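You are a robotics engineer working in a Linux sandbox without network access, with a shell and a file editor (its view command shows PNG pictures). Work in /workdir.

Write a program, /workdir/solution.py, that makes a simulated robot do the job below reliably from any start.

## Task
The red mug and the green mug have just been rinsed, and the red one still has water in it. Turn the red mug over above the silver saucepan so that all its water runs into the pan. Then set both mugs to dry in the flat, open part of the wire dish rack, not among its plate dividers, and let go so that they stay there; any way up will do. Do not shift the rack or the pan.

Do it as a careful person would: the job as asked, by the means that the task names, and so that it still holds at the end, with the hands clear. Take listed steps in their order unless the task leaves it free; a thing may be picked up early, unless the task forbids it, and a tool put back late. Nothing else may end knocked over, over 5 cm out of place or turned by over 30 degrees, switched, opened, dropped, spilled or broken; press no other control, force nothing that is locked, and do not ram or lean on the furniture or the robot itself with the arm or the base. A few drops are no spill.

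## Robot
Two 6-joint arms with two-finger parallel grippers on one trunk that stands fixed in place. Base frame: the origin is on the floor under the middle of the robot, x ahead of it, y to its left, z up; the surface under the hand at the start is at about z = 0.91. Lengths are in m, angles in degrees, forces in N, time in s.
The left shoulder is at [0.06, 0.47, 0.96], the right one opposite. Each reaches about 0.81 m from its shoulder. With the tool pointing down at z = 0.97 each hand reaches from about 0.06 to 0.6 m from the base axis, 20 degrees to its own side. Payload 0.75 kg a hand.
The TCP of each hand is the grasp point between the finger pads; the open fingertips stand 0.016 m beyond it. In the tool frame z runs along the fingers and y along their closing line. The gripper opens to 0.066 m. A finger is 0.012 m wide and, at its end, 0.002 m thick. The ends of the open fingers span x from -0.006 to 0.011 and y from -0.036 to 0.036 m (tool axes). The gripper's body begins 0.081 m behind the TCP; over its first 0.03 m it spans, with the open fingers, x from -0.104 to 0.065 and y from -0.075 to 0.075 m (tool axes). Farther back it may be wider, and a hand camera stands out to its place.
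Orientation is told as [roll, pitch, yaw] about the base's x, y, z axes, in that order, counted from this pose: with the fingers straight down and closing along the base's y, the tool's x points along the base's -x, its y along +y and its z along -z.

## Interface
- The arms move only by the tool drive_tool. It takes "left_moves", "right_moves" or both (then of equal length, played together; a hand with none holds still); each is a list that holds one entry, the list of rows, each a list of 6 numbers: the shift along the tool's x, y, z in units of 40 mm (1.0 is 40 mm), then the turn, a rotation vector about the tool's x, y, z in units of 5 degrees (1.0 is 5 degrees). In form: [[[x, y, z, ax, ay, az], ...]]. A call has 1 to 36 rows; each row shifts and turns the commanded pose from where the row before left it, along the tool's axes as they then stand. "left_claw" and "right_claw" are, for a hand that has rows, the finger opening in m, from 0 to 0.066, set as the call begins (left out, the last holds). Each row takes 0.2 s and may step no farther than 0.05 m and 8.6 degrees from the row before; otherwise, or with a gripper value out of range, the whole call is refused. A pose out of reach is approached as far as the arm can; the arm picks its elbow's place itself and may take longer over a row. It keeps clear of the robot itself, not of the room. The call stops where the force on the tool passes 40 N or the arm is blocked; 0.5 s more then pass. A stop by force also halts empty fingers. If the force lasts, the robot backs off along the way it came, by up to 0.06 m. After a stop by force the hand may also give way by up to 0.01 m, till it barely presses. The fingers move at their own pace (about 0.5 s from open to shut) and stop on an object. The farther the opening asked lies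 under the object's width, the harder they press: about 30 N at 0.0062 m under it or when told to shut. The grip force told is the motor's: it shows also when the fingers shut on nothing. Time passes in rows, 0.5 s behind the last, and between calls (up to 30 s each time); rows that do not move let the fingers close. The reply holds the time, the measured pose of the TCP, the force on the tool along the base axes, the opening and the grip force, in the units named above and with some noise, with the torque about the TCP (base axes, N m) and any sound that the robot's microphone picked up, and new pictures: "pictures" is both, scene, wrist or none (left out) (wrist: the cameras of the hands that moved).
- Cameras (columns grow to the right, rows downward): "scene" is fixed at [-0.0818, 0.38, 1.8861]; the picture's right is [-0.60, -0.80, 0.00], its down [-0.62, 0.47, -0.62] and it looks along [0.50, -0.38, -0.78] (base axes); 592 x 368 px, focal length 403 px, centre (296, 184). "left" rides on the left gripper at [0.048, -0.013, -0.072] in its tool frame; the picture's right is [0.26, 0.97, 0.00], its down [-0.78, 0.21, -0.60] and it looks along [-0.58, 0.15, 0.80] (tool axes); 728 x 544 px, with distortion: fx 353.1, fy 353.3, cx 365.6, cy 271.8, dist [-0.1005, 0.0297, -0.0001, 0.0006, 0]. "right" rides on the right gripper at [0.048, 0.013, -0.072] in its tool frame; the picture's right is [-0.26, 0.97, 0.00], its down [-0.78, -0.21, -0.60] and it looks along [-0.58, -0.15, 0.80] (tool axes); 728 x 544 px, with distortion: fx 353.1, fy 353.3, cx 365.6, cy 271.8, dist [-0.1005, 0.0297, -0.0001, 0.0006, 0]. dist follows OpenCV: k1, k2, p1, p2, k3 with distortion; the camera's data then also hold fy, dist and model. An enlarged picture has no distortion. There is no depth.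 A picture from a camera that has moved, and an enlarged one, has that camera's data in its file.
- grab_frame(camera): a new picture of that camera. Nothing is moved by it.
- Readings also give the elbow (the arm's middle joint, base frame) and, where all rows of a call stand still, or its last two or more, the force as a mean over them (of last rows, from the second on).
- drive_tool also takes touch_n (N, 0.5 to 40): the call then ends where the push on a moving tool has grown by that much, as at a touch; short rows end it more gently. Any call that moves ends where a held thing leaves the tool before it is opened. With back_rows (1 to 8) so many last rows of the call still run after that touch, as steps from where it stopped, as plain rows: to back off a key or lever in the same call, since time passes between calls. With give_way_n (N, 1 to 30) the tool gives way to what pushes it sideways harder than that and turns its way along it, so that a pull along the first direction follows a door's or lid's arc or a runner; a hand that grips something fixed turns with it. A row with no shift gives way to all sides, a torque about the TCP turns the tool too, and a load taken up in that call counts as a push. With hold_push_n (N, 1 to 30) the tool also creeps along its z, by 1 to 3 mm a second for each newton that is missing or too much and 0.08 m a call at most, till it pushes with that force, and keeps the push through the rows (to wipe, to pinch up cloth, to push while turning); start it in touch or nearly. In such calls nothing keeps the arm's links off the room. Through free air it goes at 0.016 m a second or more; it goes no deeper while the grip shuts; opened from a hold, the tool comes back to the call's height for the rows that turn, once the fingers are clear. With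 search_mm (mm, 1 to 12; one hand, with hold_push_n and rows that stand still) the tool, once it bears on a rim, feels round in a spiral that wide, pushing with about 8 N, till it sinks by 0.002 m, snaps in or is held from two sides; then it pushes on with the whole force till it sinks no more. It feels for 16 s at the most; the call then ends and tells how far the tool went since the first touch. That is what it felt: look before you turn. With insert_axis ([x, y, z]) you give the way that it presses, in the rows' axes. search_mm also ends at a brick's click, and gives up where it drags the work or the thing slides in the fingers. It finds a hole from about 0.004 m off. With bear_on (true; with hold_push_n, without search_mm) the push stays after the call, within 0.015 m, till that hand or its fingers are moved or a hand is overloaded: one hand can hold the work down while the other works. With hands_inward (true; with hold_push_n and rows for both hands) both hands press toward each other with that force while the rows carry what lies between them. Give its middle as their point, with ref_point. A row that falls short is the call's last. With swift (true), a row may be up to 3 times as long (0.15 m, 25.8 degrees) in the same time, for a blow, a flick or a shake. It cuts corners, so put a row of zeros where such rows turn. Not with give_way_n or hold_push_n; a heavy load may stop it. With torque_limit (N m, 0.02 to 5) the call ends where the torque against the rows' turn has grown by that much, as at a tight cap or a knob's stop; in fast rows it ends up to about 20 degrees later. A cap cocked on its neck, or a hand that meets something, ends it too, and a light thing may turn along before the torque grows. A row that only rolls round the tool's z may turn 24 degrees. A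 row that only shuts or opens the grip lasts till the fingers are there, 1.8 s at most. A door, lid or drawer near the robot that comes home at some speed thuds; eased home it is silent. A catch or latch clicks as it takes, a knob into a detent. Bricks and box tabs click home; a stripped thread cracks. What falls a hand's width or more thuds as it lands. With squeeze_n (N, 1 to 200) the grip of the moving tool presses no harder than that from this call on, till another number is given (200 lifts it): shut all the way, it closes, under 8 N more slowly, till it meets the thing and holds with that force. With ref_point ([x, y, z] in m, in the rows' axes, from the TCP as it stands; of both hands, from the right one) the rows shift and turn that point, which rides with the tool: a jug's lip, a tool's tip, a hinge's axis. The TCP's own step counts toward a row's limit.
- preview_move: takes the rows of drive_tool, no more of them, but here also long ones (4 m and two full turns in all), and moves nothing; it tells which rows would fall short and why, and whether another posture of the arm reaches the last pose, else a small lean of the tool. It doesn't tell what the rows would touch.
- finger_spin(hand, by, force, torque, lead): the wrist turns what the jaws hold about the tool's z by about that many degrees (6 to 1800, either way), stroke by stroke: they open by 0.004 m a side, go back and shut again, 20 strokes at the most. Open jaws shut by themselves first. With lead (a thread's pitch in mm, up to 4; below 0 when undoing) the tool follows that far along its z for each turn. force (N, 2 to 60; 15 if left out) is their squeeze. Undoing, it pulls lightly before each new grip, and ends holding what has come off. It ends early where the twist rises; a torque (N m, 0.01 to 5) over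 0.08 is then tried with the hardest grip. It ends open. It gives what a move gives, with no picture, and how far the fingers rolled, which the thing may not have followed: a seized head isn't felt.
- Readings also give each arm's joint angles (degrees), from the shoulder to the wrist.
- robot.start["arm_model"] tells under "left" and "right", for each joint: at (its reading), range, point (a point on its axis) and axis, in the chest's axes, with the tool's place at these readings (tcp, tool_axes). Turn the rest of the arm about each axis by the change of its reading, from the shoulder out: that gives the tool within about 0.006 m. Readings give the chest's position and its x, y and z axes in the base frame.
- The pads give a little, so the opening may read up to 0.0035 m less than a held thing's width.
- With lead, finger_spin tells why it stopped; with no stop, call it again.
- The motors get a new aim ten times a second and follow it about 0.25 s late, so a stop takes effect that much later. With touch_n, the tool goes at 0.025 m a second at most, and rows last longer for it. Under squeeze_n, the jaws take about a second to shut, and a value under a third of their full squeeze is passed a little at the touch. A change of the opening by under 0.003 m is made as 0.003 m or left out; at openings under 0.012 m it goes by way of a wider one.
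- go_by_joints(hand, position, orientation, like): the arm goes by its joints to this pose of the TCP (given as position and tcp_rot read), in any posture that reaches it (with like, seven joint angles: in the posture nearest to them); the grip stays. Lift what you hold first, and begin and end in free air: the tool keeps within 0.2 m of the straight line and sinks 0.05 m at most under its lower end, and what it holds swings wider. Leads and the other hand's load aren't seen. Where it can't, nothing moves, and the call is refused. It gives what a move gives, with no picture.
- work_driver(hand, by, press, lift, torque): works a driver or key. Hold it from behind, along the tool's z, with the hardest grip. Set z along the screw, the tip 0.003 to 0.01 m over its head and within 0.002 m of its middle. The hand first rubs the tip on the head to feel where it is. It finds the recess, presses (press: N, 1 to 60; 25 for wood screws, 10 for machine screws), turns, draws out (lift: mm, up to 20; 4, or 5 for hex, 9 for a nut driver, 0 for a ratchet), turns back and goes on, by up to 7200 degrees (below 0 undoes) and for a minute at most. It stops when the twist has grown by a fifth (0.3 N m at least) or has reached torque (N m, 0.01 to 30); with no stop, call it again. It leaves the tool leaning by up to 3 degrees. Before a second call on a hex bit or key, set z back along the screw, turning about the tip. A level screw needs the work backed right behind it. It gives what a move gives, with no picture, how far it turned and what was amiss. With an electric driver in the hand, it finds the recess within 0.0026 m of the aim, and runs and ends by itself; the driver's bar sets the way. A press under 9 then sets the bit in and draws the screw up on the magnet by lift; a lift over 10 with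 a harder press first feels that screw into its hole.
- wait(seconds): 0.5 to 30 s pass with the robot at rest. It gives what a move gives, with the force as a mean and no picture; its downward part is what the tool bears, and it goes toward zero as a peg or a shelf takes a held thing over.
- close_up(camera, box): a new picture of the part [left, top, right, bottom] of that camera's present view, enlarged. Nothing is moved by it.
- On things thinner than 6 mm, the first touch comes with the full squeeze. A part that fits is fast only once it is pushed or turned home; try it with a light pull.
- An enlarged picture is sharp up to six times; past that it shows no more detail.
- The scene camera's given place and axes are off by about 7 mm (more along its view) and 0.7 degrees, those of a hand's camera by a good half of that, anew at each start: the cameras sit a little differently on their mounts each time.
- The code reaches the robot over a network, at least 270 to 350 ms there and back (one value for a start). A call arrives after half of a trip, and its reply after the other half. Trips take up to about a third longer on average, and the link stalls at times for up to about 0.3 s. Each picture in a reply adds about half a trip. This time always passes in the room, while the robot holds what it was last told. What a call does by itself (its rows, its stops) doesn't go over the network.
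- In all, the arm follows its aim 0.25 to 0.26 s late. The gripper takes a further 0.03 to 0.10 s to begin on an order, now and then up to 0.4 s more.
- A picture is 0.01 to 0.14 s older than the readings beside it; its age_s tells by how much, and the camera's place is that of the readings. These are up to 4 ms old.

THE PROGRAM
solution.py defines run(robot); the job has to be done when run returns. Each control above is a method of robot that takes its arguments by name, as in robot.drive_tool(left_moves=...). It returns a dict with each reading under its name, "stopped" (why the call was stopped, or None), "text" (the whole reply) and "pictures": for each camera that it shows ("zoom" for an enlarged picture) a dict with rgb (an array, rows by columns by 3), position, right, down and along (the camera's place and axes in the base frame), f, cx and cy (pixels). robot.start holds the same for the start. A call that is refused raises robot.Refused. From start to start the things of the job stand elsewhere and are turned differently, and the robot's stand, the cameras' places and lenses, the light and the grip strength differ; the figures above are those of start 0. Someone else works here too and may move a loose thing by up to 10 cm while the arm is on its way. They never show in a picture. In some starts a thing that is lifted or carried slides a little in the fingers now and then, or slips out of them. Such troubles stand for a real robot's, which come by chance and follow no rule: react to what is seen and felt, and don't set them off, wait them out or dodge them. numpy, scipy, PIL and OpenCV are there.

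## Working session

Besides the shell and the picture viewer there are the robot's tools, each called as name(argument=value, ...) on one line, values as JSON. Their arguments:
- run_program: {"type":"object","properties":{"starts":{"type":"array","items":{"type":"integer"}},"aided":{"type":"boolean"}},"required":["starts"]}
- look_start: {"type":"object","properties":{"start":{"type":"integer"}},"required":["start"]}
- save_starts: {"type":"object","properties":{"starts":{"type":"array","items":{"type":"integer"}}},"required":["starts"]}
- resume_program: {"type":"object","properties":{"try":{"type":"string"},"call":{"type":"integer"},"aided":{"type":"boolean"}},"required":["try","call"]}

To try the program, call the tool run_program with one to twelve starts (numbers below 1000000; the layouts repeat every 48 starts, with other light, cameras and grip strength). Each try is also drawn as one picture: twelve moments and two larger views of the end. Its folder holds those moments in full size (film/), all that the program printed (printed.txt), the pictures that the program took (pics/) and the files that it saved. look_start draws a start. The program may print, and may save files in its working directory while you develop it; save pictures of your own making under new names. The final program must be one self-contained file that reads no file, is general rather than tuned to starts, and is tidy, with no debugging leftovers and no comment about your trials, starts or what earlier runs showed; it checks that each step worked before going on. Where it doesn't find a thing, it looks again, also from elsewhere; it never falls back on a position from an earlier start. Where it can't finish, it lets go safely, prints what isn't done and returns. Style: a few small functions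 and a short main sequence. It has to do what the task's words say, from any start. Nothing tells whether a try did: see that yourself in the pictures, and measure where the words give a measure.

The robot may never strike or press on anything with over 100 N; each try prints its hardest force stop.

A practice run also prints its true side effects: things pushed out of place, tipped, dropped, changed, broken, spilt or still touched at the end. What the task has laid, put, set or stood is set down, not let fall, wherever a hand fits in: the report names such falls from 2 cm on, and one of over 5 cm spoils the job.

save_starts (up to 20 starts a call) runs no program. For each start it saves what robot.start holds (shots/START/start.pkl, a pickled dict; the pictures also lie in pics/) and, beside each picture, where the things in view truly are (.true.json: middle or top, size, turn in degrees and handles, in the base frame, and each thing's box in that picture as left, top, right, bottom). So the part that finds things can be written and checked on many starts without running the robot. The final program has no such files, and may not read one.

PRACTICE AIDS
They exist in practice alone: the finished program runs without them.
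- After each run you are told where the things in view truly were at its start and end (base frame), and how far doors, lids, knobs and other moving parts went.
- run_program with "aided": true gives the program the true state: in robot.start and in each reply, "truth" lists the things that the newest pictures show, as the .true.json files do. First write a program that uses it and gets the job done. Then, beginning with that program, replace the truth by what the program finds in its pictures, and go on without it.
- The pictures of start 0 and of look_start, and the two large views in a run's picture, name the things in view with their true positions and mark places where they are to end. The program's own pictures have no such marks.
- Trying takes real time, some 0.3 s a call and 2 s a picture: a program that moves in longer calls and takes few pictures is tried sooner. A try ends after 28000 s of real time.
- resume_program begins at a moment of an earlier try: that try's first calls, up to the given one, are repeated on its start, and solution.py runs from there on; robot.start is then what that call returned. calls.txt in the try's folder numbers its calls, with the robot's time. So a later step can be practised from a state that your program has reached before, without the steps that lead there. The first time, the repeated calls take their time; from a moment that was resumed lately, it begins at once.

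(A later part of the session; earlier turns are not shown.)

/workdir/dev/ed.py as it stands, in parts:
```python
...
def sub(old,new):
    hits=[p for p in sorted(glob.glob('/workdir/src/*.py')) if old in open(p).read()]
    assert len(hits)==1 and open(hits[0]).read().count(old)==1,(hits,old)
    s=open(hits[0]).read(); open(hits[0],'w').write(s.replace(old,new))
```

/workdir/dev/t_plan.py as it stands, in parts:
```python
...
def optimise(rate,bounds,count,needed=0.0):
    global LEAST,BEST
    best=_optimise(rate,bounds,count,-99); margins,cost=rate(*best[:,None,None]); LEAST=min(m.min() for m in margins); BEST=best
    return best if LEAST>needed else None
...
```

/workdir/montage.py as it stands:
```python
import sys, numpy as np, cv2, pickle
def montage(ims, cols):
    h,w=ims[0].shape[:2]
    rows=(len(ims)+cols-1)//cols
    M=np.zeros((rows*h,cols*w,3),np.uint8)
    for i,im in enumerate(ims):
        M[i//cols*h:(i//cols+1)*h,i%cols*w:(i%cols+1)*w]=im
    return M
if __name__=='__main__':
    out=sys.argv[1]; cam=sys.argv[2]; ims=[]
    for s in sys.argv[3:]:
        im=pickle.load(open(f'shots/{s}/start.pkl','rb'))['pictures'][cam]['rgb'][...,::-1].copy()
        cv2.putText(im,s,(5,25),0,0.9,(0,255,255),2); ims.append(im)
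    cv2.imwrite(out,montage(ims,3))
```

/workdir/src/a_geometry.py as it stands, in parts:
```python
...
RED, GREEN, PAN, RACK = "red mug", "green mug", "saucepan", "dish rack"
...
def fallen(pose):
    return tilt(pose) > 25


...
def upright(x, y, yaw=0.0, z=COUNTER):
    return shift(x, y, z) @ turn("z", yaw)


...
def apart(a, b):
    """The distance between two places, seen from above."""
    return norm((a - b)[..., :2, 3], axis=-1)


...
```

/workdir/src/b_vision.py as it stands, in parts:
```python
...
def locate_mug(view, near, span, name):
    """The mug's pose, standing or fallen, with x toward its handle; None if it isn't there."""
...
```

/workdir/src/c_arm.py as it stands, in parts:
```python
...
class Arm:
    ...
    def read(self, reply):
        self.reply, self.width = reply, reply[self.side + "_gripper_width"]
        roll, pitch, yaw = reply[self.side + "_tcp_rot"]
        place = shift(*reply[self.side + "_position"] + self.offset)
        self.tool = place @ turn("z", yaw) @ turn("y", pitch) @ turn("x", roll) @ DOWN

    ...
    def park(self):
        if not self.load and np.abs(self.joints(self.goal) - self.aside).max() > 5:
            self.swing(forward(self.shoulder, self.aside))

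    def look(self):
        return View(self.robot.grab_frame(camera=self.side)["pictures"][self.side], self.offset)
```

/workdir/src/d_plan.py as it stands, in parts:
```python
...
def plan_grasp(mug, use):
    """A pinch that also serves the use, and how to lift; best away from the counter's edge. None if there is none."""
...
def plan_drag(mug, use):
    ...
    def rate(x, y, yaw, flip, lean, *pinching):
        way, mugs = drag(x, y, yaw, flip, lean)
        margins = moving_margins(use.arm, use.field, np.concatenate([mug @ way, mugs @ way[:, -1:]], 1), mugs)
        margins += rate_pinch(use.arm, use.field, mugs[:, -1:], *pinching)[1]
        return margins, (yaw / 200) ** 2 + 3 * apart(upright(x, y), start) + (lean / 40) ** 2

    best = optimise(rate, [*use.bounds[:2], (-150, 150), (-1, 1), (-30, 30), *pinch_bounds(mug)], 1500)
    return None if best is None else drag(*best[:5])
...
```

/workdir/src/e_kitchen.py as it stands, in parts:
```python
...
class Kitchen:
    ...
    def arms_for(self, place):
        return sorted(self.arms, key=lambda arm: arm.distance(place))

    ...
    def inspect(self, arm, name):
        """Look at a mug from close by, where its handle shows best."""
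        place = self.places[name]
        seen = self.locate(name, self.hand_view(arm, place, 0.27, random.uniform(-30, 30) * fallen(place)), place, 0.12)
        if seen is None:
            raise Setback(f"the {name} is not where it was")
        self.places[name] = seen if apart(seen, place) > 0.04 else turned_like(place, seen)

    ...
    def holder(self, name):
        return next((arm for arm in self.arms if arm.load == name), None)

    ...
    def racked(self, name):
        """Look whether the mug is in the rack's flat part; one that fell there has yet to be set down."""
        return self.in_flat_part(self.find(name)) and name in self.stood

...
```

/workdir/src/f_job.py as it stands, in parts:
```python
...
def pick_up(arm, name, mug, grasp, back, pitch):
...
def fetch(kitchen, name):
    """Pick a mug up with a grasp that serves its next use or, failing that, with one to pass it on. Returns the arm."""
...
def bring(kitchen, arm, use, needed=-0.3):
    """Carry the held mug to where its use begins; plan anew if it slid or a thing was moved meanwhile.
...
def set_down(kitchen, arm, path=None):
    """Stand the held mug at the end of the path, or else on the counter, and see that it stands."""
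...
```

```bash
cd /workdir; cat src/e_kitchen.py src/f_job.py
```

```text
# ---------------------------------------------------------------- keeping track of things

Finder = namedtuple("Finder", "search locate size height")
FINDERS = {RACK: Finder(search_rack, locate_rack, 0.26, 0.05), PAN: Finder(search_pan, locate_pan, 0.26, PAN_H),
           RED: Finder(partial(search_mug, name=RED), partial(locate_mug, name=RED), 0.15, MUG_H),
           GREEN: Finder(partial(search_mug, name=GREEN), partial(locate_mug, name=GREEN), 0.15, MUG_H)}
WIDE, OPEN, RELEASED = 0.066, 0.042, 0.03


class Kitchen:
    """The arms, where things stand now and stood at first as the scene camera sees it, and where each mug goes next."""

    def __init__(self, robot):
        self.robot, self.places, self.first, self.stood = robot, {}, {}, set()
        self.bound_for = {RED: PAN, GREEN: RACK}
        self.arms = [Arm(robot, "left"), Arm(robot, "right")]
        self.camera = View(robot.start["pictures"]["scene"])

    def arms_for(self, place):
        return sorted(self.arms, key=lambda arm: arm.distance(place))

    def park(self, but=None):
        for arm in self.arms:
            if arm is not but:
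                arm.park()

    def close_up(self, name, near):
        size, half = self.camera.rgb.shape[1::-1], FINDERS[name].size * self.camera.scale(near)
        middle = np.clip(self.camera.project(near[:3, 3] + [0, 0, 0.06]), 0, size)
        box = np.clip([middle - half, middle + half], 0, size).astype(int).ravel().tolist()
        return View(self.robot.close_up(camera="scene", box=box)["pictures"]["zoom"])

    def hand_view(self, arm, near, distance, aside=0):
        self.park(but=arm)
        arm.swing(plan_look(arm, near, distance, aside), claw=OPEN)
        return arm.look()

    def views(self, name):
        """Views that may show the thing, each with where and how widely to search it; the likeliest first."""
        self.park()
        last = [self.places[name]] if name in self.places else []
        for near in last:
            yield self.close_up(name, near), near, 0.11
        overview = View(self.robot.grab_frame(camera="scene")["pictures"]["scene"])
        for guess in peaks(*FINDERS[name].search(overview, upright(0.55, 0), 0.42), 4, 0.1):
            yield self.close_up(name, guess), guess, 0.07
        for near in last + [upright(x, side * y) for side in (1, -1) for x, y in ((0.38, 0.15), (0.65, 0.15), (0.5, 0.38))]:
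            yield self.hand_view(self.arms_for(near)[0], near, 0.36, random.uniform(-30, 30)), near, 0.2

    def in_rack(self, pose, middle, half_x, half_y):
        return (np.abs((inv(self.places[RACK]) @ pose)[:2, 3] - [0, middle]) < [half_x, half_y]).all()

    def locate(self, name, view, near, span):
        """The thing's pose, standing on the counter or the rack's floor; None if this view doesn't show it."""
        pose = FINDERS[name].locate(view, near, span)
        if pose is None:
            return None
        raised = name in (RED, GREEN) and self.in_rack(onto_plane(view, pose, MUG_H, COUNTER), 0, 0.2, 0.15)
        return onto_plane(view, pose, FINDERS[name].height, COUNTER + RACK_FLOOR * raised)

    def find(self, name):
        for view in self.views(name):
            pose = self.locate(name, *view)
            if pose is not None:
                self.places[name] = pose
                self.first.setdefault(name, pose)
                return pose
        raise Setback(f"the {name} is not to be seen")

    def glance(self, name):
        """Whether the scene camera, with the arms where they are, sees that a thing has been moved."""
        seen = self.locate(name, self.close_up(name, self.places[name]), self.places[name], 0.11)
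        moved = seen is not None and apart(seen, self.places[name]) > 0.015
        if moved:
            self.places[name] = seen
        return moved

    def inspect(self, arm, name):
        """Look at a mug from close by, where its handle shows best."""
        place = self.places[name]
        seen = self.locate(name, self.hand_view(arm, place, 0.27, random.uniform(-30, 30) * fallen(place)), place, 0.12)
        if seen is None:
            raise Setback(f"the {name} is not where it was")
        self.places[name] = seen if apart(seen, place) > 0.04 else turned_like(place, seen)

    def align(self, arm):
        """Tie an arm's readings to the scene camera's by a look at the rack."""
        rack = self.places[RACK]
        for aside in (0, 25, -25):
            seen = track_rack(self.hand_view(arm, rack @ shift(0, RACK_FLAT / 2), 0.36, aside), rack)
            if seen is not None:
                return arm.correct((rack @ inv(seen) @ arm.tool - arm.tool)[:3, 3])
        raise Setback(f"the {arm.side} hand's camera doesn't see the rack")

    def holder(self, name):
        return next((arm for arm in self.arms if arm.load == name), None)

    def in_flat_part(self, mug):
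        return self.in_rack(mug @ shift(z=MUG_H / 2), RACK_FLAT, 0.18, 0.055)

    def racked(self, name):
        """Look whether the mug is in the rack's flat part; one that fell there has yet to be set down."""
        return self.in_flat_part(self.find(name)) and name in self.stood

    def next_use(self, arm, name):
        field = distance_field(self.places, name)
        if self.bound_for[name] == PAN:
            return Pouring(arm, field, self.places[PAN])
        flat = self.places[RACK] @ shift(0, RACK_FLAT, RACK_FLOOR)
        return Putting(arm, field, flat, [(-0.15, 0.15), (-0.03, 0.03)], upright(flat[0, 3], arm.shoulder[1]))

    def passing(self, arm, name):
        """Standing a mug for another grasp, on the strip of counter where the mugs stood at first."""
        x, y = np.array([self.first[thing][:2, 3] for thing in (RED, GREEN, PAN)]).T
        ranges, goal = [(x[:2].min(), x[:2].max() + 0.02), (y.min(), y.max())], self.places[self.bound_for[name]]
        wish = upright(ranges[0][1], np.clip(goal[1, 3], -0.05, 0.05))
        return Putting(arm, distance_field(self.places, name), upright(0, 0), ranges, wish, self.arms_for(goal)[0])


# ---------------------------------------------------------------- handling the mugs

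def confirm(name, expected, seen, within):
    """The pose at which a mug was seen, if that is about where it was expected. A lying one's ends may look alike."""
    if seen is not None and seen[:3, 2] @ expected[:3, 2] < 0:
        seen = flipped(seen)
    if seen is None or apart(seen @ shift(z=MUG_H), expected @ shift(z=MUG_H)) > within:
        raise Setback(f"the {name} has been moved")
    return turned_like(seen, expected)


def approach(arm, name, mug, way, claw):
    """Go along the way toward a mug, all but the last step, steering by the hand's camera. Returns the mug's pose."""
    arm.swing(mug @ way[0], claw=claw)
    arm.settle(0.005)
    mug = confirm(name, mug, locate_mug(arm.look(), mug, 0.04, name), 0.025)
    for stage in way[1:-1]:
        arm.follow([mug @ stage], metres=0.015)
        arm.settle(0.004)
        seen, share = fit_mug(arm.look(), name, [mug], [0.008, 0.008, 0.008, 2, 2, 0.01])
        mug = confirm(name, mug, seen if share > 0.12 else None, 0.012)
    return mug


def measure_grasp(arm):
    """Look how the mug sits in the fingers, which keep to one spot of its rim. Returns how far it has slid."""
    starts = np.vstack([arm.tool @ turn("y", [0, -12, 12, -24, 24]) @ inv(arm.grasp) @ shift(z=-sunk) for sunk in (0, 0.016)])
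    mug, share = fit_mug(arm.look(), arm.load, starts, [0.006, 0.006, 0.006, 6, 6, 0.01])
    if share < 0.12:
        return 0.0
    grasp = inv(mug) @ arm.tool
    spots = [np.degrees(np.arctan2(pose[1, 3], pose[0, 3])) for pose in (arm.grasp, grasp)]
    arm.grasp = turn("z", spots[0] - spots[1]) @ grasp
    return norm(apply(mug, MUG_BALLS[:, :3]) - apply(starts[0], MUG_BALLS[:, :3]), axis=1).max()


def pick_up(arm, name, mug, grasp, back, pitch):
    mug = approach(arm, name, mug, way_in(grasp), OPEN)
    arm.follow([mug @ grasp], metres=0.008)
    arm.settle(0.002)
    arm.load, arm.grasp = name, grasp
    arm.follow([arm.goal] * 5, claw=0.0)
    lift = way_up(arm, mug, back, 0, pitch)
    arm.follow(lift[1:] @ grasp, metres=0.008)
    measure_grasp(arm)
    if not fallen(mug) and apply(arm.grasp, FINGERTIP)[0, 2] > MUG_H - 0.007:
        put_down(arm, lift[::-1])
        raise Setback("the mug slid to the fingertips and was put back")


def drag(arm, name, way, mugs):
    sag = arm.bias
    lower(arm, approach(arm, name, mugs[0], way, WIDE) @ way[-1])
    try:
        arm.follow(mugs[1:] @ inv(mugs[0]) @ arm.goal, metres=0.006, degrees=3)
    finally:
        arm.bias = sag
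        arm.follow([shift(z=0.06) @ arm.goal])
    return mugs[-1]


def fetch(kitchen, name):
    """Pick a mug up with a grasp that serves its next use or, failing that, with one to pass it on. Returns the arm."""
    arms = kitchen.arms_for(kitchen.places[kitchen.bound_for[name]])
    kitchen.inspect(arms[0], name)
    for use in (kitchen.next_use, kitchen.passing):
        for arm in arms:
            plan = plan_grasp(kitchen.places[name], use(arm, name))
            if plan is not None:
                kitchen.park(but=arm)
                kitchen.stood.discard(name)
                pick_up(arm, name, kitchen.places[name], *plan)
                return arm
    for arm in arms if fallen(kitchen.places[name]) else []:
        plan = plan_drag(kitchen.places[name], kitchen.passing(arm, name))
        if plan is not None:
            kitchen.park(but=arm)
            kitchen.places[name] = drag(arm, name, *plan)
            raise Setback(f"the fallen {name} had to be turned first")
    raise Setback(f"no hand can take the {name}")


def bring(kitchen, arm, use, needed=-0.3):
    """Carry the held mug to where its use begins; plan anew if it slid or a thing was moved meanwhile.

    Returns the mug's path from there, or None if there is none with the `needed` margin.
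    """
    for _ in range(3):
        path = plan_path(use(arm, arm.load), needed)
        if path is None:
            break
        arm.swing(path[0] @ arm.grasp)
        arm.settle(0.005)
        moved = [kitchen.glance(name) for name in FINDERS if name != arm.load]
        if measure_grasp(arm) < 0.012 and not any(moved):
            break
    return path


def pour(arm, path):
    tools = path @ arm.grasp
    try:
        for part in np.array_split(tools[1:], 5):
            arm.follow(part, degrees=2.5)
            arm.trim()
        arm.robot.wait(seconds=2)
        measure_grasp(arm)
        if tilt(arm.tool @ inv(arm.grasp)) < 115:
            raise Setback("the mug has not turned over")
    finally:
        way_back = arm.onward(tools[::-1])
        for first in range(0, len(way_back), 5):
            arm.follow(way_back[first:first + 5])
            arm.trim()


def lower(arm, spot):
    """Let the tool down toward `spot` in small steps, till it stays behind because the mug is borne."""
    for height in np.arange(0.015, -0.06, -0.006):
        before = arm.tool[2, 3]
        arm.follow([shift(z=height) @ spot], metres=0.004)
        sunk, behind = before - arm.tool[2, 3], arm.tool[2, 3] - arm.aim[2, 3]
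        if sunk <= 0.003 < behind or arm.reply[arm.side + "_wrist_force"][2] > 19:
            break
        if sunk > 0.003:
            arm.trim()
    if abs(arm.tool[2, 3] - spot[2, 3]) > 0.018:
        raise Setback("the mug is not borne where it should be")


def put_down(arm, path):
    tools, sag = path @ arm.grasp, arm.bias
    try:
        arm.follow(tools[1:-1], metres=0.015)
        arm.settle(0.004)
        lower(arm, tools[-1])
        arm.load, arm.bias = None, np.zeros(6)
        arm.follow([arm.tool] * 4, claw=RELEASED)
    finally:
        arm.bias = sag
        arm.follow(arm.onward(tools[::-1]), metres=0.02)


def set_down(kitchen, arm, path=None):
    """Stand the held mug at the end of the path, or else on the counter, and see that it stands."""
    name = arm.load
    path = bring(kitchen, arm, kitchen.passing) if path is None else path
    if path is None:
        raise Setback(f"the {name} can't be set down")
    put_down(arm, path)
    kitchen.places[name] = path[-1]
    kitchen.stood.add(name)
    kitchen.find(name)


# ---------------------------------------------------------------- the job

def survey(kitchen):
    """find the rack, the saucepan and the mugs"""
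    for name in FINDERS:
        kitchen.find(name)
    for arm in kitchen.arms:
        kitchen.align(arm)


def empty_red_mug(kitchen):
    """pour the red mug's water into the saucepan"""
    if not kitchen.holder(RED) and fallen(kitchen.find(RED)):
        print("Not done: the red mug has fallen over, and what it held is spilt")
    else:
        arm = kitchen.holder(RED) or fetch(kitchen, RED)
        path = bring(kitchen, arm, kitchen.next_use)
        if path is None:
            set_down(kitchen, arm)
            raise Setback("pouring needs another grasp")
        pour(arm, path)
    kitchen.bound_for[RED] = RACK


def rack_mugs(kitchen):
    """stand both mugs in the flat part of the rack"""
    held = [arm.load for arm in kitchen.arms if arm.load]
    for name in held + sorted([GREEN, RED], key=lambda name: (kitchen.in_flat_part(kitchen.places[name]), fallen(kitchen.places[name]))):
        if arm := kitchen.holder(name):
            set_down(kitchen, arm, bring(kitchen, arm, kitchen.next_use, needed=0.5))
        elif not kitchen.racked(name):
            arm = fetch(kitchen, name)
            set_down(kitchen, arm, bring(kitchen, arm, kitchen.next_use))
    kitchen.find(RACK)
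    if not all(kitchen.racked(name) for name in (RED, GREEN)):
        raise Setback("a mug is not yet in the flat part of the rack")


def clear_hands(kitchen):
    """put everything down and take the hands away"""
    for arm in kitchen.arms:
        if arm.load:
            set_down(kitchen, arm)
    kitchen.park()


def persist(step, kitchen):
    for _ in range(10):
        try:
            step(kitchen)
            return True
        except (Setback, kitchen.robot.Refused) as setback:
            print("Setback:", setback)
    return False


def run(robot):
    kitchen, steps = Kitchen(robot), [survey, empty_red_mug, rack_mugs]
    while steps and persist(steps[0], kitchen):
        steps.pop(0)
    if not persist(clear_hands, kitchen):
        steps.append(clear_hands)
    for step in steps:
        print("Not done:", step.__doc__)
```

```bash
cd /workdir; cat dev/ed.py; echo ------; cat dev/tail.py; echo ------; cat dev/t_plan.py; echo ------; cat dev/t_drag.py; echo ------; cat dev/x_resume.py dev/x_go.py; ls dev; ls runs | tail -20
```

```text
import glob
def sub(old,new):
    hits=[p for p in sorted(glob.glob('/workdir/src/*.py')) if old in open(p).read()]
    assert len(hits)==1 and open(hits[0]).read().count(old)==1,(hits,old)
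    s=open(hits[0]).read(); open(hits[0],'w').write(s.replace(old,new))
------


import pickle,builtins,time,traceback
_out=open('out.txt','w')
LOG=[]
def now(): return next((r['t'] for n,k,r in LOG[::-1] if 't' in r),0)
def print(*a,**k): builtins.print(f'[{len(LOG)-1} {now():.0f}]',*a,file=_out,flush=True,**k)
np.set_printoptions(suppress=True,linewidth=200,precision=3)
def d6(A,B):
    s=untwist(inv(A)@B); return np.r_[s[:3]*1000,np.degrees(s[3:])].round(1)
def pz(T): return None if T is None else f'({T[0,3]:.3f} {T[1,3]:.3f} {T[2,3]:.3f} h{heading(T):.0f} t{tilt(T):.0f})'
def TRUTH(name,T):
    tr=next((r['truth'] for n,k,r in LOG[::-1] if r.get('truth')),None)
    if not tr or T is None: return ''
    if name==RACK: c=[upright(*o['top'][:2],o['yaw'])@shift(0,0.083) for o in tr if o['name']=='dish rack' and 'top' in o]; return 'T'+pz(c[0]) if c else ''
    if name==PAN: c=[upright(*o['centre'][:2],o['yaw'])@shift(-0.0825) for o in tr if o['name']=='saucepan']; return 'T'+pz(c[0]) if c else ''
    c=sorted([o for o in tr if o['name']=='mug'],key=lambda o:norm(np.array(o['centre'])-apply(T,[0.019,0,0.047])[0]))
    if not c: return ''
    o=c[0]
    if o['tilt']>45: return f"T{o['centre']} yaw{o['yaw']} tilt{o['tilt']} mine {apply(T,[0.019,0,0.0475])[0]} axis {heading(T@turn('y',-90)):.0f}"
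    return 'T'+pz(upright(*o['centre'][:2],o['yaw'],o['centre'][2]-0.0475)@shift(-0.019))+f" tilt{o['tilt']}"
class Proxy:
    def __init__(s,r): s.r=r; s.start=r.start; s.Refused=r.Refused; LOG.append(('start',{},r.start))
    def __getattr__(s,n):
        def call(**k):
            r=getattr(s.r,n)(**k); LOG.append((n,k,r))
            if 'sound' in r['text'] or 'heard' in r['text']: print('SOUND',[l for l in r['text'].split('\n') if 'sound' in l or 'heard' in l])
            if r.get('stopped') or 'out of reach' in r['text']: print('STOP',r.get('stopped'),[l[:150] for l in r['text'].split('\n') if 'reach' in l])
            return r
        return call
def trace(owner,name,after=None,before=None):
    f=globals()[name] if owner is None else getattr(owner,name)
    def g(*a,**k):
        if before: before(*a,**k)
        r=f(*a,**k)
        if after: after(r,*a,**k)
        return r
    if owner is None: globals()[name]=g
    else: setattr(owner,name,g)
N={}
def _fo(r,*a):
    r=(0,round(r[1]/a[0].scale(a[3]@shift(z=MUG_H))),round(r[2]/a[0].scale(a[3]@shift(z=MUG_H))))
    if r[1]>=N.get('m',(0,0))[0]: N['m']=r[1:]
def note():
    s=' '.join(f'{k}={v}' for k,v in N.items()); N.clear(); return s
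trace(None,'fit_outline',_fo)
trace(None,'fit_rack',lambda r,*a:N.update(rack=round(float(r[0]),2)))
trace(None,'search_pan',lambda r,*a:N.update(pan=round(float(r[1].max()),2),at=r[0][r[1].argmax()][:2,3]))
trace(Kitchen,'locate',lambda r,s,name,v,near,span:print('locate',name,span,pz(r),TRUTH(name,r if r is not None else near),note()))
trace(Arm,'correct',lambda r,s,e:print('align',s.side,(e*1000).round(),note()))
trace(None,'confirm',None,lambda name,e,s,w:print('  confirm',None if s is None else ((s@shift(z=MUG_H)-e@shift(z=MUG_H))[:3,3]*1000).round(1),pz(s),note()))
def tip(g):
    g=turn('z',-heading(g@DOWN))@g; p=apply(g,[0.0025,0,0.016])[0]; return f'tip(lean {np.degrees(np.arctan2(g[0,2],-g[2,2])):.0f} t {p[0]*1000:.1f} r {p[1]*1000:.1f} z {p[2]*1000:.1f})'
def _mg0(arm): N['old']=arm.grasp
def _mg(r,arm):
    old=N.pop('old'); m=arm.tool@inv(arm.grasp); print('  grasp slid %.1f'%(r*1000),tip(old),tip(arm.grasp),'w',arm.width,pz(m),TRUTH(arm.load,m),note())
trace(None,'measure_grasp',_mg,_mg0)
_optimise=optimise
def optimise(rate,bounds,count,needed=0.0):
    best=_optimise(rate,bounds,count,-99); margins,cost=rate(*best[:,None,None]); least=np.array([m.min() for m in margins])
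    if len(bounds)>3: print('plan',least.round(1),best.round(2),'%.2f'%cost[0,0])
    return best if least.min()>needed else None
trace(None,'lower',lambda r,arm,spot:print('  lowered',((arm.tool-spot)[:3,3]*1000).round(1),((arm.tool-arm.aim)[:3,3]*1000).round(1),arm.reply[arm.side+'_wrist_force'],pz(arm.tool@inv(arm.grasp)) if arm.load else ''))
for _n in ('pick_up','pour','put_down','drag'): trace(None,_n,None,lambda arm,*a,_n=_n:print('==',_n,arm.side))
_run=run
def run(robot):
    t=time.process_time()
    try: globals().get('experiment',_run)(Proxy(robot))
    except Exception: print(traceback.format_exc()); raise
    finally: print('END cpu %.0f'%(time.process_time()-t)); pickle.dump(LOG,open('log.pkl','wb'))
------
exec(open('/workdir/dev/lib.py').read())
np.set_printoptions(precision=2)
class R: pass
import os; PIV=float(os.environ.get("PIV",0))
_optimise=optimise
def optimise(rate,bounds,count,needed=0.0):
    global LEAST,BEST
    best=_optimise(rate,bounds,count,-99); margins,cost=rate(*best[:,None,None]); LEAST=min(m.min() for m in margins); BEST=best
    return best if LEAST>needed else None
for s in map(int,sys.argv[1:]):
    r=R(); r.start=pickle.load(open(f'shots/{s}/start.pkl','rb')); K=Kitchen(r); L,Rt=K.arms
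    K.places=start_truth(s); K.first=dict(K.places); o=[]; t=time.time()
    p=plan_grasp(K.places[RED],K.next_use(Rt,RED)); o.append(f'pour {LEAST:.1f} lift {BEST[3]:.2f} {BEST[4]:.0f} in {(K.places[RED]@p[0]-K.places[RED])[0,3]/.036:.1f} back {BEST[-1]:.2f}' if p else 'none')
    if p is None: print(s,o); continue
    Rt.grasp=p[0]@shift(*FINGERTIP)@turn("y",PIV)@shift(*-FINGERTIP); plan_path(K.next_use(Rt,RED),-0.3); o.append(f'{LEAST:.1f}')
    def put(arm,name,uses):
        for use in uses:
            path=plan_path(use(arm,name),0.5 if arm is Rt and use==K.next_use else -0.3); o.append(f'{use.__name__[:4]} {LEAST:.1f}')
            if path is not None: K.places[name]=upright(*path[-1][:2,3],heading(path[-1]),use(arm,name).frame[2,3]); o.append(f'@{path[-1][0,3]:.2f},{path[-1][1,3]:.2f} b{BEST[3]:.2f}'); return
    K.bound_for[RED]=RACK; put(Rt,RED,[K.next_use,K.passing])
    for name in [GREEN,RED,GREEN,RED]:
        if K.in_flat_part(K.places[name]): continue
        arms=sorted(K.arms,key=lambda arm:norm(arm.shoulder-K.places[RACK][:3,3])); o.append('| '+name[0])
        for use,arm in [(u,a) for u in (K.next_use,K.passing) for a in arms]:
            p=plan_grasp(K.places[name],use(arm,name)); o.append(f'{arm.side[0]}-{use.__name__[:4]} {LEAST:.1f}')
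            if p is not None: o.append(f'b{BEST[3]:.2f} in {(K.places[name]@p[0]-K.places[name])[0,3]/.036:.1f}'); arm.grasp=p[0]; put(arm,name,[K.next_use,K.passing]); break
    print(s,*o,'OK' if K.in_flat_part(K.places[RED]) and K.in_flat_part(K.places[GREEN]) else 'FAIL','%.0fs'%(time.time()-t),flush=True)
------
exec(open('/workdir/dev/lib.py').read())
np.set_printoptions(precision=2)
class R: pass
_optimise=optimise
def optimise(rate,bounds,count,needed=0.0):
    global LEAST,BEST
    best=_optimise(rate,bounds,count,-99); margins,cost=rate(*best[:,None,None]); LEAST=np.array([m.min() for m in margins]); BEST=best
    return best if LEAST.min()>needed else None
def grasp(K):
    for use,arm in [(u,a) for u in (K.next_use,K.passing) for a in K.arms]:
        p=plan_grasp(K.places[RED],use(arm,RED))
        if p is not None: return f'OK {arm.side[0]}-{use.__name__[:4]} {LEAST.min():.1f}({LEAST.argmin()}) lean {BEST[2]:.0f}'
for s in map(int,sys.argv[1:]):
    rng=np.random.default_rng(s)
    r=R(); r.start=pickle.load(open(f'shots/{s}/start.pkl','rb')); K=Kitchen(r); L,Rt=K.arms
    K.places=start_truth(s); K.first=dict(K.places); K.bound_for[RED]=RACK
    K.places[GREEN]=K.places[RACK]@shift(0.12*np.sign(K.places[RACK][1,0]),RACK_FLAT,RACK_FLOOR)
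    for yaw in (-90,-45,0,45):
        y=rng.uniform(0,0.3); roll=rng.choice([-64,64]); F=distance_field(K.places,RED)
        for x in np.arange(0.7,0.2,-0.005):
            K.places[RED]=upright(x,y,yaw,COUNTER+MUG_R)@turn('y',90)@turn('z',roll)@shift(z=-MUG_H/2)
            if x<K.places[RACK][0,3]-0.15 and gap(F,K.places[RED],MUG_BALLS)>0.003: break
        o=[grasp(K)]
        if o[0] is None:
            for arm in K.arms:
                t=time.time(); p=plan_drag(K.places[RED],K.passing(arm,RED)); o.append(f'{arm.side[0]}-drag {LEAST.min():.1f}({LEAST.argmin()}) {BEST} {time.time()-t:.0f}s')
                if p is not None: K.places[RED]=p[1][-1]; o.append(grasp(K)); break
        print(s,f'{x:.2f} {y:.2f}',yaw,roll,*o,flush=True)
------

import glob,re
def restore(robot):
    """Rebuild the kitchen of the resumed try."""
    for d in sorted(glob.glob('/workdir/runs/0*_start*')):
        try: lines=open(d+'/calls.txt').read()
        except OSError: continue
        if d.split('/')[-1] not in TRIES: continue
        L=pickle.load(open(d+'/log.pkl','rb'))
        hit=[i for i,(n,k,r) in enumerate(L) if 'left_position' in r and abs(r['t']-robot.start['t'])<1.5 and norm(np.subtract(r['left_position'],robot.start['left_position']))<0.003]
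        if hit: break
    now_=robot.start; robot.start=L[0][2]; K=Kitchen(robot); robot.start=now_; print('resumed',d,hit)
    for l in open(d+'/out.txt'):
        if int(l[1:].split()[0])>hit[0]: break
        m=re.search(r'locate (.*?) 0.\d+ \((\S+) (\S+) (\S+) h(\S+) t0',l)
        if m and ' 0.12 ' not in l: K.places[m[1]]=upright(float(m[2]),float(m[3]),float(m[5]),float(m[4])); K.first.setdefault(m[1],K.places[m[1]])
        m=re.search(r'align (\w+) \[(.*?)\]',l)
        if m: K.arms[m[1]=='right'].correct(np.array(m[2].split(),float)/1000)
    for a in K.arms: a.read(now_); a.goal=a.aim=a.tool
    K.bound_for[RED]=RACK
    return K
TRIES=['025_start1114','025_start1117','025_start1150','020_start1041','019_start2','019_start21','019_start23','019_start7','018_start10']

def experiment(robot):
    kitchen=restore(robot)
    for step in (rack_mugs,clear_hands): print(step.__name__,persist(step,kitchen))
base.py
ed.py
err.pkl
exp_grip.py
exp_slip.py
hand.pkl
hook.py
kin0.py
l_calls.py
l_edge.py
l_force.py
l_grasp.py
l_lay.py
l_lower.py
l_lying.py
l_pics.py
l_slide.py
l_slips.py
l_tip.py
lib.py
m1.py
m2.py
pan.pkl
rk.py
survey.pkl
t_appr.py
t_coarse.py
t_drag.py
t_err.py
t_fallplan.py
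t_fill.py
t_grasp.py
t_grasp2.py
t_grasp3.py
t_grasp4.py
t_hand.py
t_hand2.py
t_hook.py
t_left.py
t_loc.py
t_lying.py
t_neg.py
t_pan.py
t_pan2.py
t_pan3.py
t_ph.py
t_plan.py
t_plan2.py
t_pour.py
t_rack.py
t_rack2.py
t_reg.py
t_ridge.py
t_rk.py
t_rk2.py
t_rk3.py
t_rk4.py
t_rk5.py
t_slid.py
t_sole.py
tail.py
viz.py
x_cap.py
x_deep.py
x_drop.py
x_go.py
x_hook.py
x_resume.py
025_start1117
025_start1119
025_start1121
025_start1122
025_start1124
025_start1128
025_start1150
026_start1039
026_start1041
026_start1048
026_start1108
026_start1117
026_start1150
027_start1039
027_start1108
027_start1117
027_start1150
028_start1114
029_start1150
030_start1150
```

```bash
cd /workdir; cat > /tmp/p.py <<'EOF'
exec(open('dev/ed.py').read())
sub("locate_mug(arm.look(), mug, 0.04, name), 0.025)","locate_mug(arm.look(), mug, 0.04, name), 0.035)")
sub('''    arms = kitchen.arms_for(kitchen.places[kitchen.bound_for[name]])
    kitchen.inspect(arms[0], name)
    for use in (kitchen.next_use, kitchen.passing):
        for arm in arms:
            plan = plan_grasp(kitchen.places[name], use(arm, name))
            if plan is not None:
                kitchen.park(but=arm)
                kitchen.stood.discard(name)
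                pick_up(arm, name, kitchen.places[name], *plan)
                return arm
    for arm in arms if fallen(kitchen.places[name]) else []:
''','''    near, far = kitchen.arms_for(kitchen.places[kitchen.bound_for[name]])
    kitchen.inspect(near, name)
    for arm, use in ((near, kitchen.next_use), (near, kitchen.passing), (far, kitchen.passing)):
        plan = plan_grasp(kitchen.places[name], use(arm, name))
        if plan is not None:
            kitchen.park(but=arm)
            kitchen.stood.discard(name)
            pick_up(arm, name, kitchen.places[name], *plan)
            return arm
    for arm in (near, far) if fallen(kitchen.places[name]) else ():
''')
sub('''        if arm := kitchen.holder(name):
            set_down(kitchen, arm, bring(kitchen, arm, kitchen.next_use, needed=0.5))
        elif not kitchen.racked(name):
            arm = fetch(kitchen, name)
            set_down(kitchen, arm, bring(kitchen, arm, kitchen.next_use))
''','''        if kitchen.holder(name) or not kitchen.racked(name):
            arm = kitchen.holder(name) or fetch(kitchen, name)
            margin = -0.3 if arm is kitchen.arms_for(kitchen.places[RACK])[0] else 0.5
            set_down(kitchen, arm, bring(kitchen, arm, kitchen.next_use, margin))
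''')
sub('''        return margins, (yaw / 200) ** 2 + 3 * apart(upright(x, y), start) + (lean / 40) ** 2

    best = optimise(rate, [*use.bounds[:2], (-150, 150),''','''        return margins, (yaw / 200) ** 2 + 3 * apart(upright(x, y), start) + (lean / 40) ** 2 - 3 * x

    best = optimise(rate, [np.add(use.bounds[0], [0.02, 0.04]), use.bounds[1], (-150, 150),''')
sub("for _ in range(10):\n        try:\n            step(kitchen)","for _ in range(14):\n        try:\n            step(kitchen)")
EOF
python3 /tmp/p.py; sed -i 's/for use,arm in \[(u,a) for u in (K.next_use,K.passing) for a in arms\]:/for use,arm in [(K.next_use,arms[0]),(K.passing,arms[0]),(K.passing,arms[1])]:/' dev/t_plan.py; sed -i 's/for use,arm in \[(u,a) for u in (K.next_use,K.passing) for a in K.arms\]:/for use,arm in [(K.next_use,K.arms[0]),(K.passing,K.arms[0]),(K.passing,K.arms[1])]:/' dev/t_drag.py; cat dev/lib.py | head -30; (timeout 550 python3 dev/t_drag.py 3 11 20 33 | cut -c1-220) & (PIV=10 timeout 550 python3 dev/t_plan.py 0 5 9 14 17 22 26 31 35 40 44 46 | cut -c1-260); wait
```

```text
import glob,sys,pickle,json,time
sys.path.insert(0,'/workdir')
from montage import montage
for _f in sorted(glob.glob('/workdir/src/*.py')): exec(compile(open(_f).read(),_f,'exec'))
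np.set_printoptions(suppress=True,linewidth=200,precision=3)
def load(path):
    d=json.load(open(path.replace('.png','.json')))
    d={k:(np.array(v,float) if isinstance(v,list) else v) for k,v in d.items()}
    d['rgb']=cv2.imread(path)[...,::-1].copy(); return d
def canvas(v,k=1): return cv2.resize(v.rgb[...,::-1].astype(np.uint8),None,fx=k,fy=k,interpolation=cv2.INTER_CUBIC)
def dots(im,v,P,col=(0,255,255),k=1,r=1):
    for u in (v.project(P)+0.5)*k-0.5:
        if (np.abs(u)<5000).all(): cv2.circle(im,tuple((u*16).astype(int)),int(16*r),col,-1,cv2.LINE_AA,4)
def draw_mug(im,v,T,k=1,col=(0,255,255)):
    dots(im,v,apply(T,mug_outline(apply(inv(T),v.eye)[0])[0]),col,k,0.7); dots(im,v,apply(T,HANDLE),(255,255,0),k,1.5)
def true_things(T):
    out={}
    mugs=sorted([o for o in T if o['name']=='mug' and o['centre'][1]>-0.4],key=lambda o:o['centre'][1])
    for c,o in zip((RED,GREEN),mugs): out[c]=upright(*o['centre'][:2],o['yaw'])@shift(-0.019)
    for o in T:
        if o['name']=='saucepan': out[PAN]=upright(*o['centre'][:2],o['yaw'])@shift(-0.0825)
        if o['name']=='dish rack' and 'top' in o: out[RACK]=upright(*o['top'][:2],o['yaw'])@shift(0,0.083)
    return out
def start_truth(s):
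    T=[]
    for k in (s,s%48,s%48+48):
        try: T=json.load(open(f'/workdir/shots/{k}/pics/000_scene.true.json'))['things']
        except FileNotFoundError: continue
        t=true_things(T)
        if len(t)==4: return t
0 pour 0.8 lift 0.03 9 in 0.6 back 0.00 1.1 next -1.0 pass 1.5 @0.39,0.04 b0.00 | g l-next 1.8 b0.00 in 0.9 next 1.5 @0.54,0.31 b0.00 | r l-next 1.1 b0.00 in 0.7 next 1.3 @0.54,0.16 b0.00 OK 18s
5 pour 1.3 lift 0.00 1 in 0.9 back 0.08 1.3 next -1.2 pass 1.5 @0.38,0.01 b0.00 | g l-next 1.7 b0.00 in 0.5 next 1.7 @0.54,0.30 b0.00 | r l-next 1.4 b0.00 in 0.6 next 1.5 @0.53,0.17 b0.00 OK 18s
9 pour 1.5 lift 0.00 11 in 0.8 back 0.00 1.5 next -2.0 pass 1.4 @0.40,0.01 b0.00 | g l-next 1.2 b0.00 in 0.7 next 1.3 @0.58,0.34 b0.00 | r l-next 1.3 b0.05 in 0.9 next 1.2 @0.60,0.21 b0.00 OK 20s
14 pour 1.5 lift 0.00 7 in -0.0 back 0.01 1.4 next -3.1 pass 1.4 @0.37,0.03 b0.00 | g l-next 1.0 b0.00 in 0.2 next 1.1 @0.74,0.33 b0.00 | r l-next 0.5 b0.02 in -0.1 next 0.6 @0.75,0.23 b0.00 OK 19s
17 pour 1.4 lift 0.00 0 in 0.9 back 0.03 1.4 next -1.6 pass 1.4 @0.39,0.01 b0.00 | g l-next 1.3 b0.00 in 0.5 next 1.2 @0.58,0.29 b0.00 | r l-next 1.2 b0.02 in 0.9 next 1.3 @0.59,0.16 b0.00 OK 19s
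22 pour 1.5 lift 0.00 8 in -1.0 back 0.01 1.4 next -2.2 pass 1.4 @0.41,0.02 b0.00 | g l-next 1.2 b0.00 in 0.9 next 1.2 @0.64,0.30 b0.00 | r l-next 1.0 b0.04 in 0.8 next 1.0 @0.63,0.16 b0.00 OK 16s
26 pour 1.3 lift 0.00 1 in 0.6 back 0.10 1.1 next -1.5 pass 1.3 @0.40,0.01 b0.00 | g l-next 1.4 b0.00 in 0.9 next 1.3 @0.58,0.25 b0.00 | r l-next 1.1 b0.00 in 0.9 next 1.1 @0.59,0.12 b0.00 OK 19s
31 pour 0.9 lift 0.01 14 in 0.9 back 0.00 1.5 next -0.9 pass 1.6 @0.39,0.04 b0.00 | g l-next 1.7 b0.00 in 0.6 next 1.8 @0.54,0.30 b0.00 | r l-next 1.4 b0.01 in 0.5 next 1.3 @0.54,0.14 b0.00 OK 16s
35 pour 1.5 lift 0.00 10 in 1.0 back 0.06 1.3 next -2.7 pass 1.4 @0.40,0.02 b0.00 | g l-next 1.2 b0.00 in 0.1 next 1.0 @0.71,0.29 b0.00 | r l-next 0.7 b0.01 in -0.2 next 0.7 @0.73,0.18 b0.00 OK 16s
40 pour 1.3 lift 0.00 12 in 0.9 back 0.00 1.6 next -0.7 pass 1.4 @0.33,0.02 b0.00 | g l-next 1.4 b0.00 in 1.0 next 1.4 @0.55,0.16 b0.00 | r l-next 0.9 b0.01 in 1.0 next 0.9 @0.55,0.03 b0.00 OK 17s
44 pour 1.4 lift 0.00 1 in 1.0 back 0.08 1.4 next -2.9 pass 1.5 @0.38,0.02 b0.00 | g l-next 0.9 b0.00 in 1.0 next 1.0 @0.74,0.28 b0.00 | r l-next 0.5 b0.03 in -0.2 next 0.5 @0.73,0.18 b0.00 OK 18s
46 pour 1.2 lift 0.00 8 in 0.6 back 0.15 0.1 next -1.3 pass 1.5 @0.42,0.02 b0.00 | g l-next 1.2 b0.04 in 0.8 next 0.9 @0.63,0.25 b0.00 | r l-next 0.9 b0.00 in 0.9 next 0.9 @0.63,0.10 b0.00 OK 24s
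3 0.41 0.03 -90 -64 OK r-pass 0.0(5) lean -42
3 0.37 0.24 -45 -64 None l-drag 1.2(3) [  0.36   0.27 -53.89  -0.41  -4.18 -47.96   0.02  42.  ] 3s OK l-next 0.8(1) lean 38
3 0.39 0.17 0 -64 None l-drag 1.2(3) [  0.35   0.19  67.03  -0.77  -5.91 -84.56  -0.2  -36.95] 4s OK l-next 0.8(1) lean 35
3 0.38 0.13 45 -64 None l-drag 1.2(3) [  0.35   0.12  43.28  -0.74  -5.46 -57.14  -1.   -40.65] 3s OK l-next 1.2(1) lean -36
11 0.42 0.04 -90 64 OK r-pass 1.0(7) lean 29
11 0.41 0.18 -45 -64 None l-drag 0.9(2) [  0.39   0.08 -82.92  -0.51  -7.95 -58.11   0.4   42.  ] 3s OK l-next 1.0(1) lean 36
11 0.44 0.01 0 -64 None l-drag 0.2(2) [   0.39    0.07 -124.98   -0.57  -26.69  122.52   -0.94  -42.  ] 3s OK l-next 0.8(1) lean 39
11 0.39 0.28 45 -64 OK l-next 0.9(7) lean -36
20 0.37 0.08 -90 -64 OK r-pass 0.9(7) lean -33
20 0.36 0.04 -45 -64 None l-drag 0.9(2) [  0.33   0.09 -78.62  -0.63 -12.48 -52.91   0.91  42.  ] 2s OK l-next 1.3(2) lean 38
20 0.37 0.16 0 -64 None l-drag 1.2(3) [  0.33   0.17  75.86  -0.57  -4.24 -75.04  -0.67 -42.  ] 3s OK l-next 1.0(7) lean 40
20 0.36 0.02 45 -64 None l-drag -0.7(0) [  0.34  -0.01  40.32  -0.57  13.07 -57.7   -0.07 -40.11] 4s r-drag 1.2(3) [   0.38   -0.07   87.4    -0.94  -17.95 -161.99    0.09  -40.87] 4s OK l-next 1.5(2) lean 39
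33 0.42 0.13 -90 -64 OK r-pass 0.4(7) lean -42
33 0.39 0.27 -45 64 None l-drag 1.2(3) [  0.37   0.28 -53.33  -0.42  -0.73  -1.24   0.82  42.  ] 3s OK l-next 1.0(1) lean 33
33 0.41 0.08 0 64 None l-drag 1.1(0) [  0.36   0.07  83.52  -0.41 -11.5  -52.24   0.42 -40.96] 4s OK l-next 1.1(1) lean 36
33 0.40 0.11 45 64 None l-drag 0.6(0) [  0.37   0.12  43.25   0.53   4.36 126.17  -0.59  41.72] 3s OK l-next 0.9(7) lean 34
```

```bash
cd /workdir; mkdir -p old/v22; cp src/*.py old/v22/; cat src/*.py dev/tail.py > solution.py; python3 -c "import ast;ast.parse(open('solution.py').read())"; cat dev/t_reg.py; cat dev/t_lying.py | head -40
```

```text
exec(open('/workdir/dev/lib.py').read())
import re
OLD={}
for f in sorted(glob.glob('old/v18/[ab]_*.py')): exec(open(f).read(),OLD)
for run in sys.argv[1:]:
    L=pickle.load(open(f'{run}/log.pkl','rb')); o=[]
    for l in open(f'{run}/out.txt'):
        m=re.match(r'\[(\d+) \d+\] locate (\w+ mug) (\S+) (None|\(\S+ \S+ \S+ h\S+ t0\)) T\((\S+) (\S+) (\S+) h(\S+) t0\) tilt(\d+)',l)
        if not m or int(m[1])>170 or (m[4]=='None' and len(o)>16): continue
        p=list(L[int(m[1])][2]['pictures'].values())[0]; near=upright(float(m[5])+0.01,float(m[6])-0.01,float(m[8])+90,float(m[7]))
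        a=OLD['locate_mug'](OLD['View'](p),near,float(m[3]),m[2]); b=locate_mug(View(p),near,float(m[3]),m[2])
        if a is None or b is None: o.append(f'{m[1]}:{a is not None}/{b is not None}{"" if b is None else "F"*int(fallen(b))}')
        else: o.append(f'{m[1]}:{apart(a,b)*1000:.0f},{wrap(heading(a)-float(m[8])):.0f}/{wrap(heading(b)-float(m[8])):.0f}'+'F'*int(fallen(b)))
    print(run[5:],*o,flush=True)
exec(open('/workdir/dev/lib.py').read())
import os
if not os.path.exists('v/lying.pkl') or len(sys.argv)>1:
    C=[]
    for run in sorted(os.path.basename(d) for d in glob.glob('runs/01[89]*')+glob.glob('runs/0[2-9]*') if os.path.exists(d+'/log.pkl')):
        L=pickle.load(open(f'runs/{run}/log.pkl','rb')); seen=set()
        for i,(nm,k,r) in enumerate(L):
            ly=[o for o in r.get('truth') or [] if o['name']=='mug' and o['tilt']>30 and o['centre'][2]<0.99 and o['centre'][2]>0.9]
            if ly and r.get('pictures'):
                for c,p in r['pictures'].items():
                    v=View(p); P=np.array(ly[0]['centre']); key=(c,tuple((v.eye*10).round()),tuple((P*50).round()))
                    if c=='scene' or not v.shows(P) or key in seen or norm(P-v.eye)<0.15: continue
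                    seen.add(key); name=max((RED,GREEN),key=lambda nm:v.sample(blur(glaze(v,nm),0.02*v.focal[0]/norm(P-v.eye)),P[None])[0])
                    C.append((run,i,c,p,name,ly[0]))
    for run,i in (('024_start23',49),('024_start23',52)):
        c,p=next(iter(pickle.load(open(f'runs/{run}/log.pkl','rb'))[i][2]['pictures'].items())); C.append((run,i,c,p,GREEN,dict(centre=[0.84,0.42,0.94],yaw=0,tilt=-1)))
    pickle.dump(C,open('v/lying.pkl','wb'))
C=pickle.load(open('v/lying.pkl','rb'))
_fo=fit_outline; M=[]
def fit_outline(*a):
    r=_fo(*a); M.append(r[1:]); return r
_ah=aim_handle; H=[]
def aim_handle(*a):
    r=_ah(*a); H.append(round(float(r[1]),2)); return r
ims=[]
for run,i,c,p,name,o in C:
    v=View(p); P=np.array(o['centre']); u=v.project(P); h=0.11*v.focal[0]/norm(P-v.eye)
    M.clear(); H.clear(); t=time.time(); T=locate_mug(v,upright(P[0]+0.04,P[1]-0.03),0.11,name); t=time.time()-t
    im=canvas(v); e=None
    if T is not None: 
        draw_mug(im,v,T); dots(im,v,apply(T,[[0,0,MUG_H]]),(255,0,255),1,h/18); T=onto_plane(v,T,MUG_H,COUNTER); e=((apply(T,[0.019,0,0.0475])[0]-P)*1000).round(),round(wrap(heading(T)-o['yaw'])),round(tilt(T)),o['tilt']
    m=max(M); print(run,i,c,name,'%.2f'%(m[0]/m[1]),M.index(m),'%.2f'%(M[-1][0]/max(M[-1][1],1)),H,e,'%.1fs'%t)
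    A=np.array([[110/h,0,110-110/h*u[0]],[0,110/h,110-110/h*u[1]]])
    im=cv2.warpAffine(im,A,(220,220),flags=cv2.INTER_AREA); cv2.putText(im,f'{run[:3]} {run[9:]} {i}',(3,15),0,0.45,(0,255,255),1); ims.append(im)
while len(ims)%8: ims.append(ims[0]*0)
cv2.imwrite('v/lying.png',np.vstack([np.hstack(ims[i:i+8]) for i in range(0,len(ims),8)]))
```

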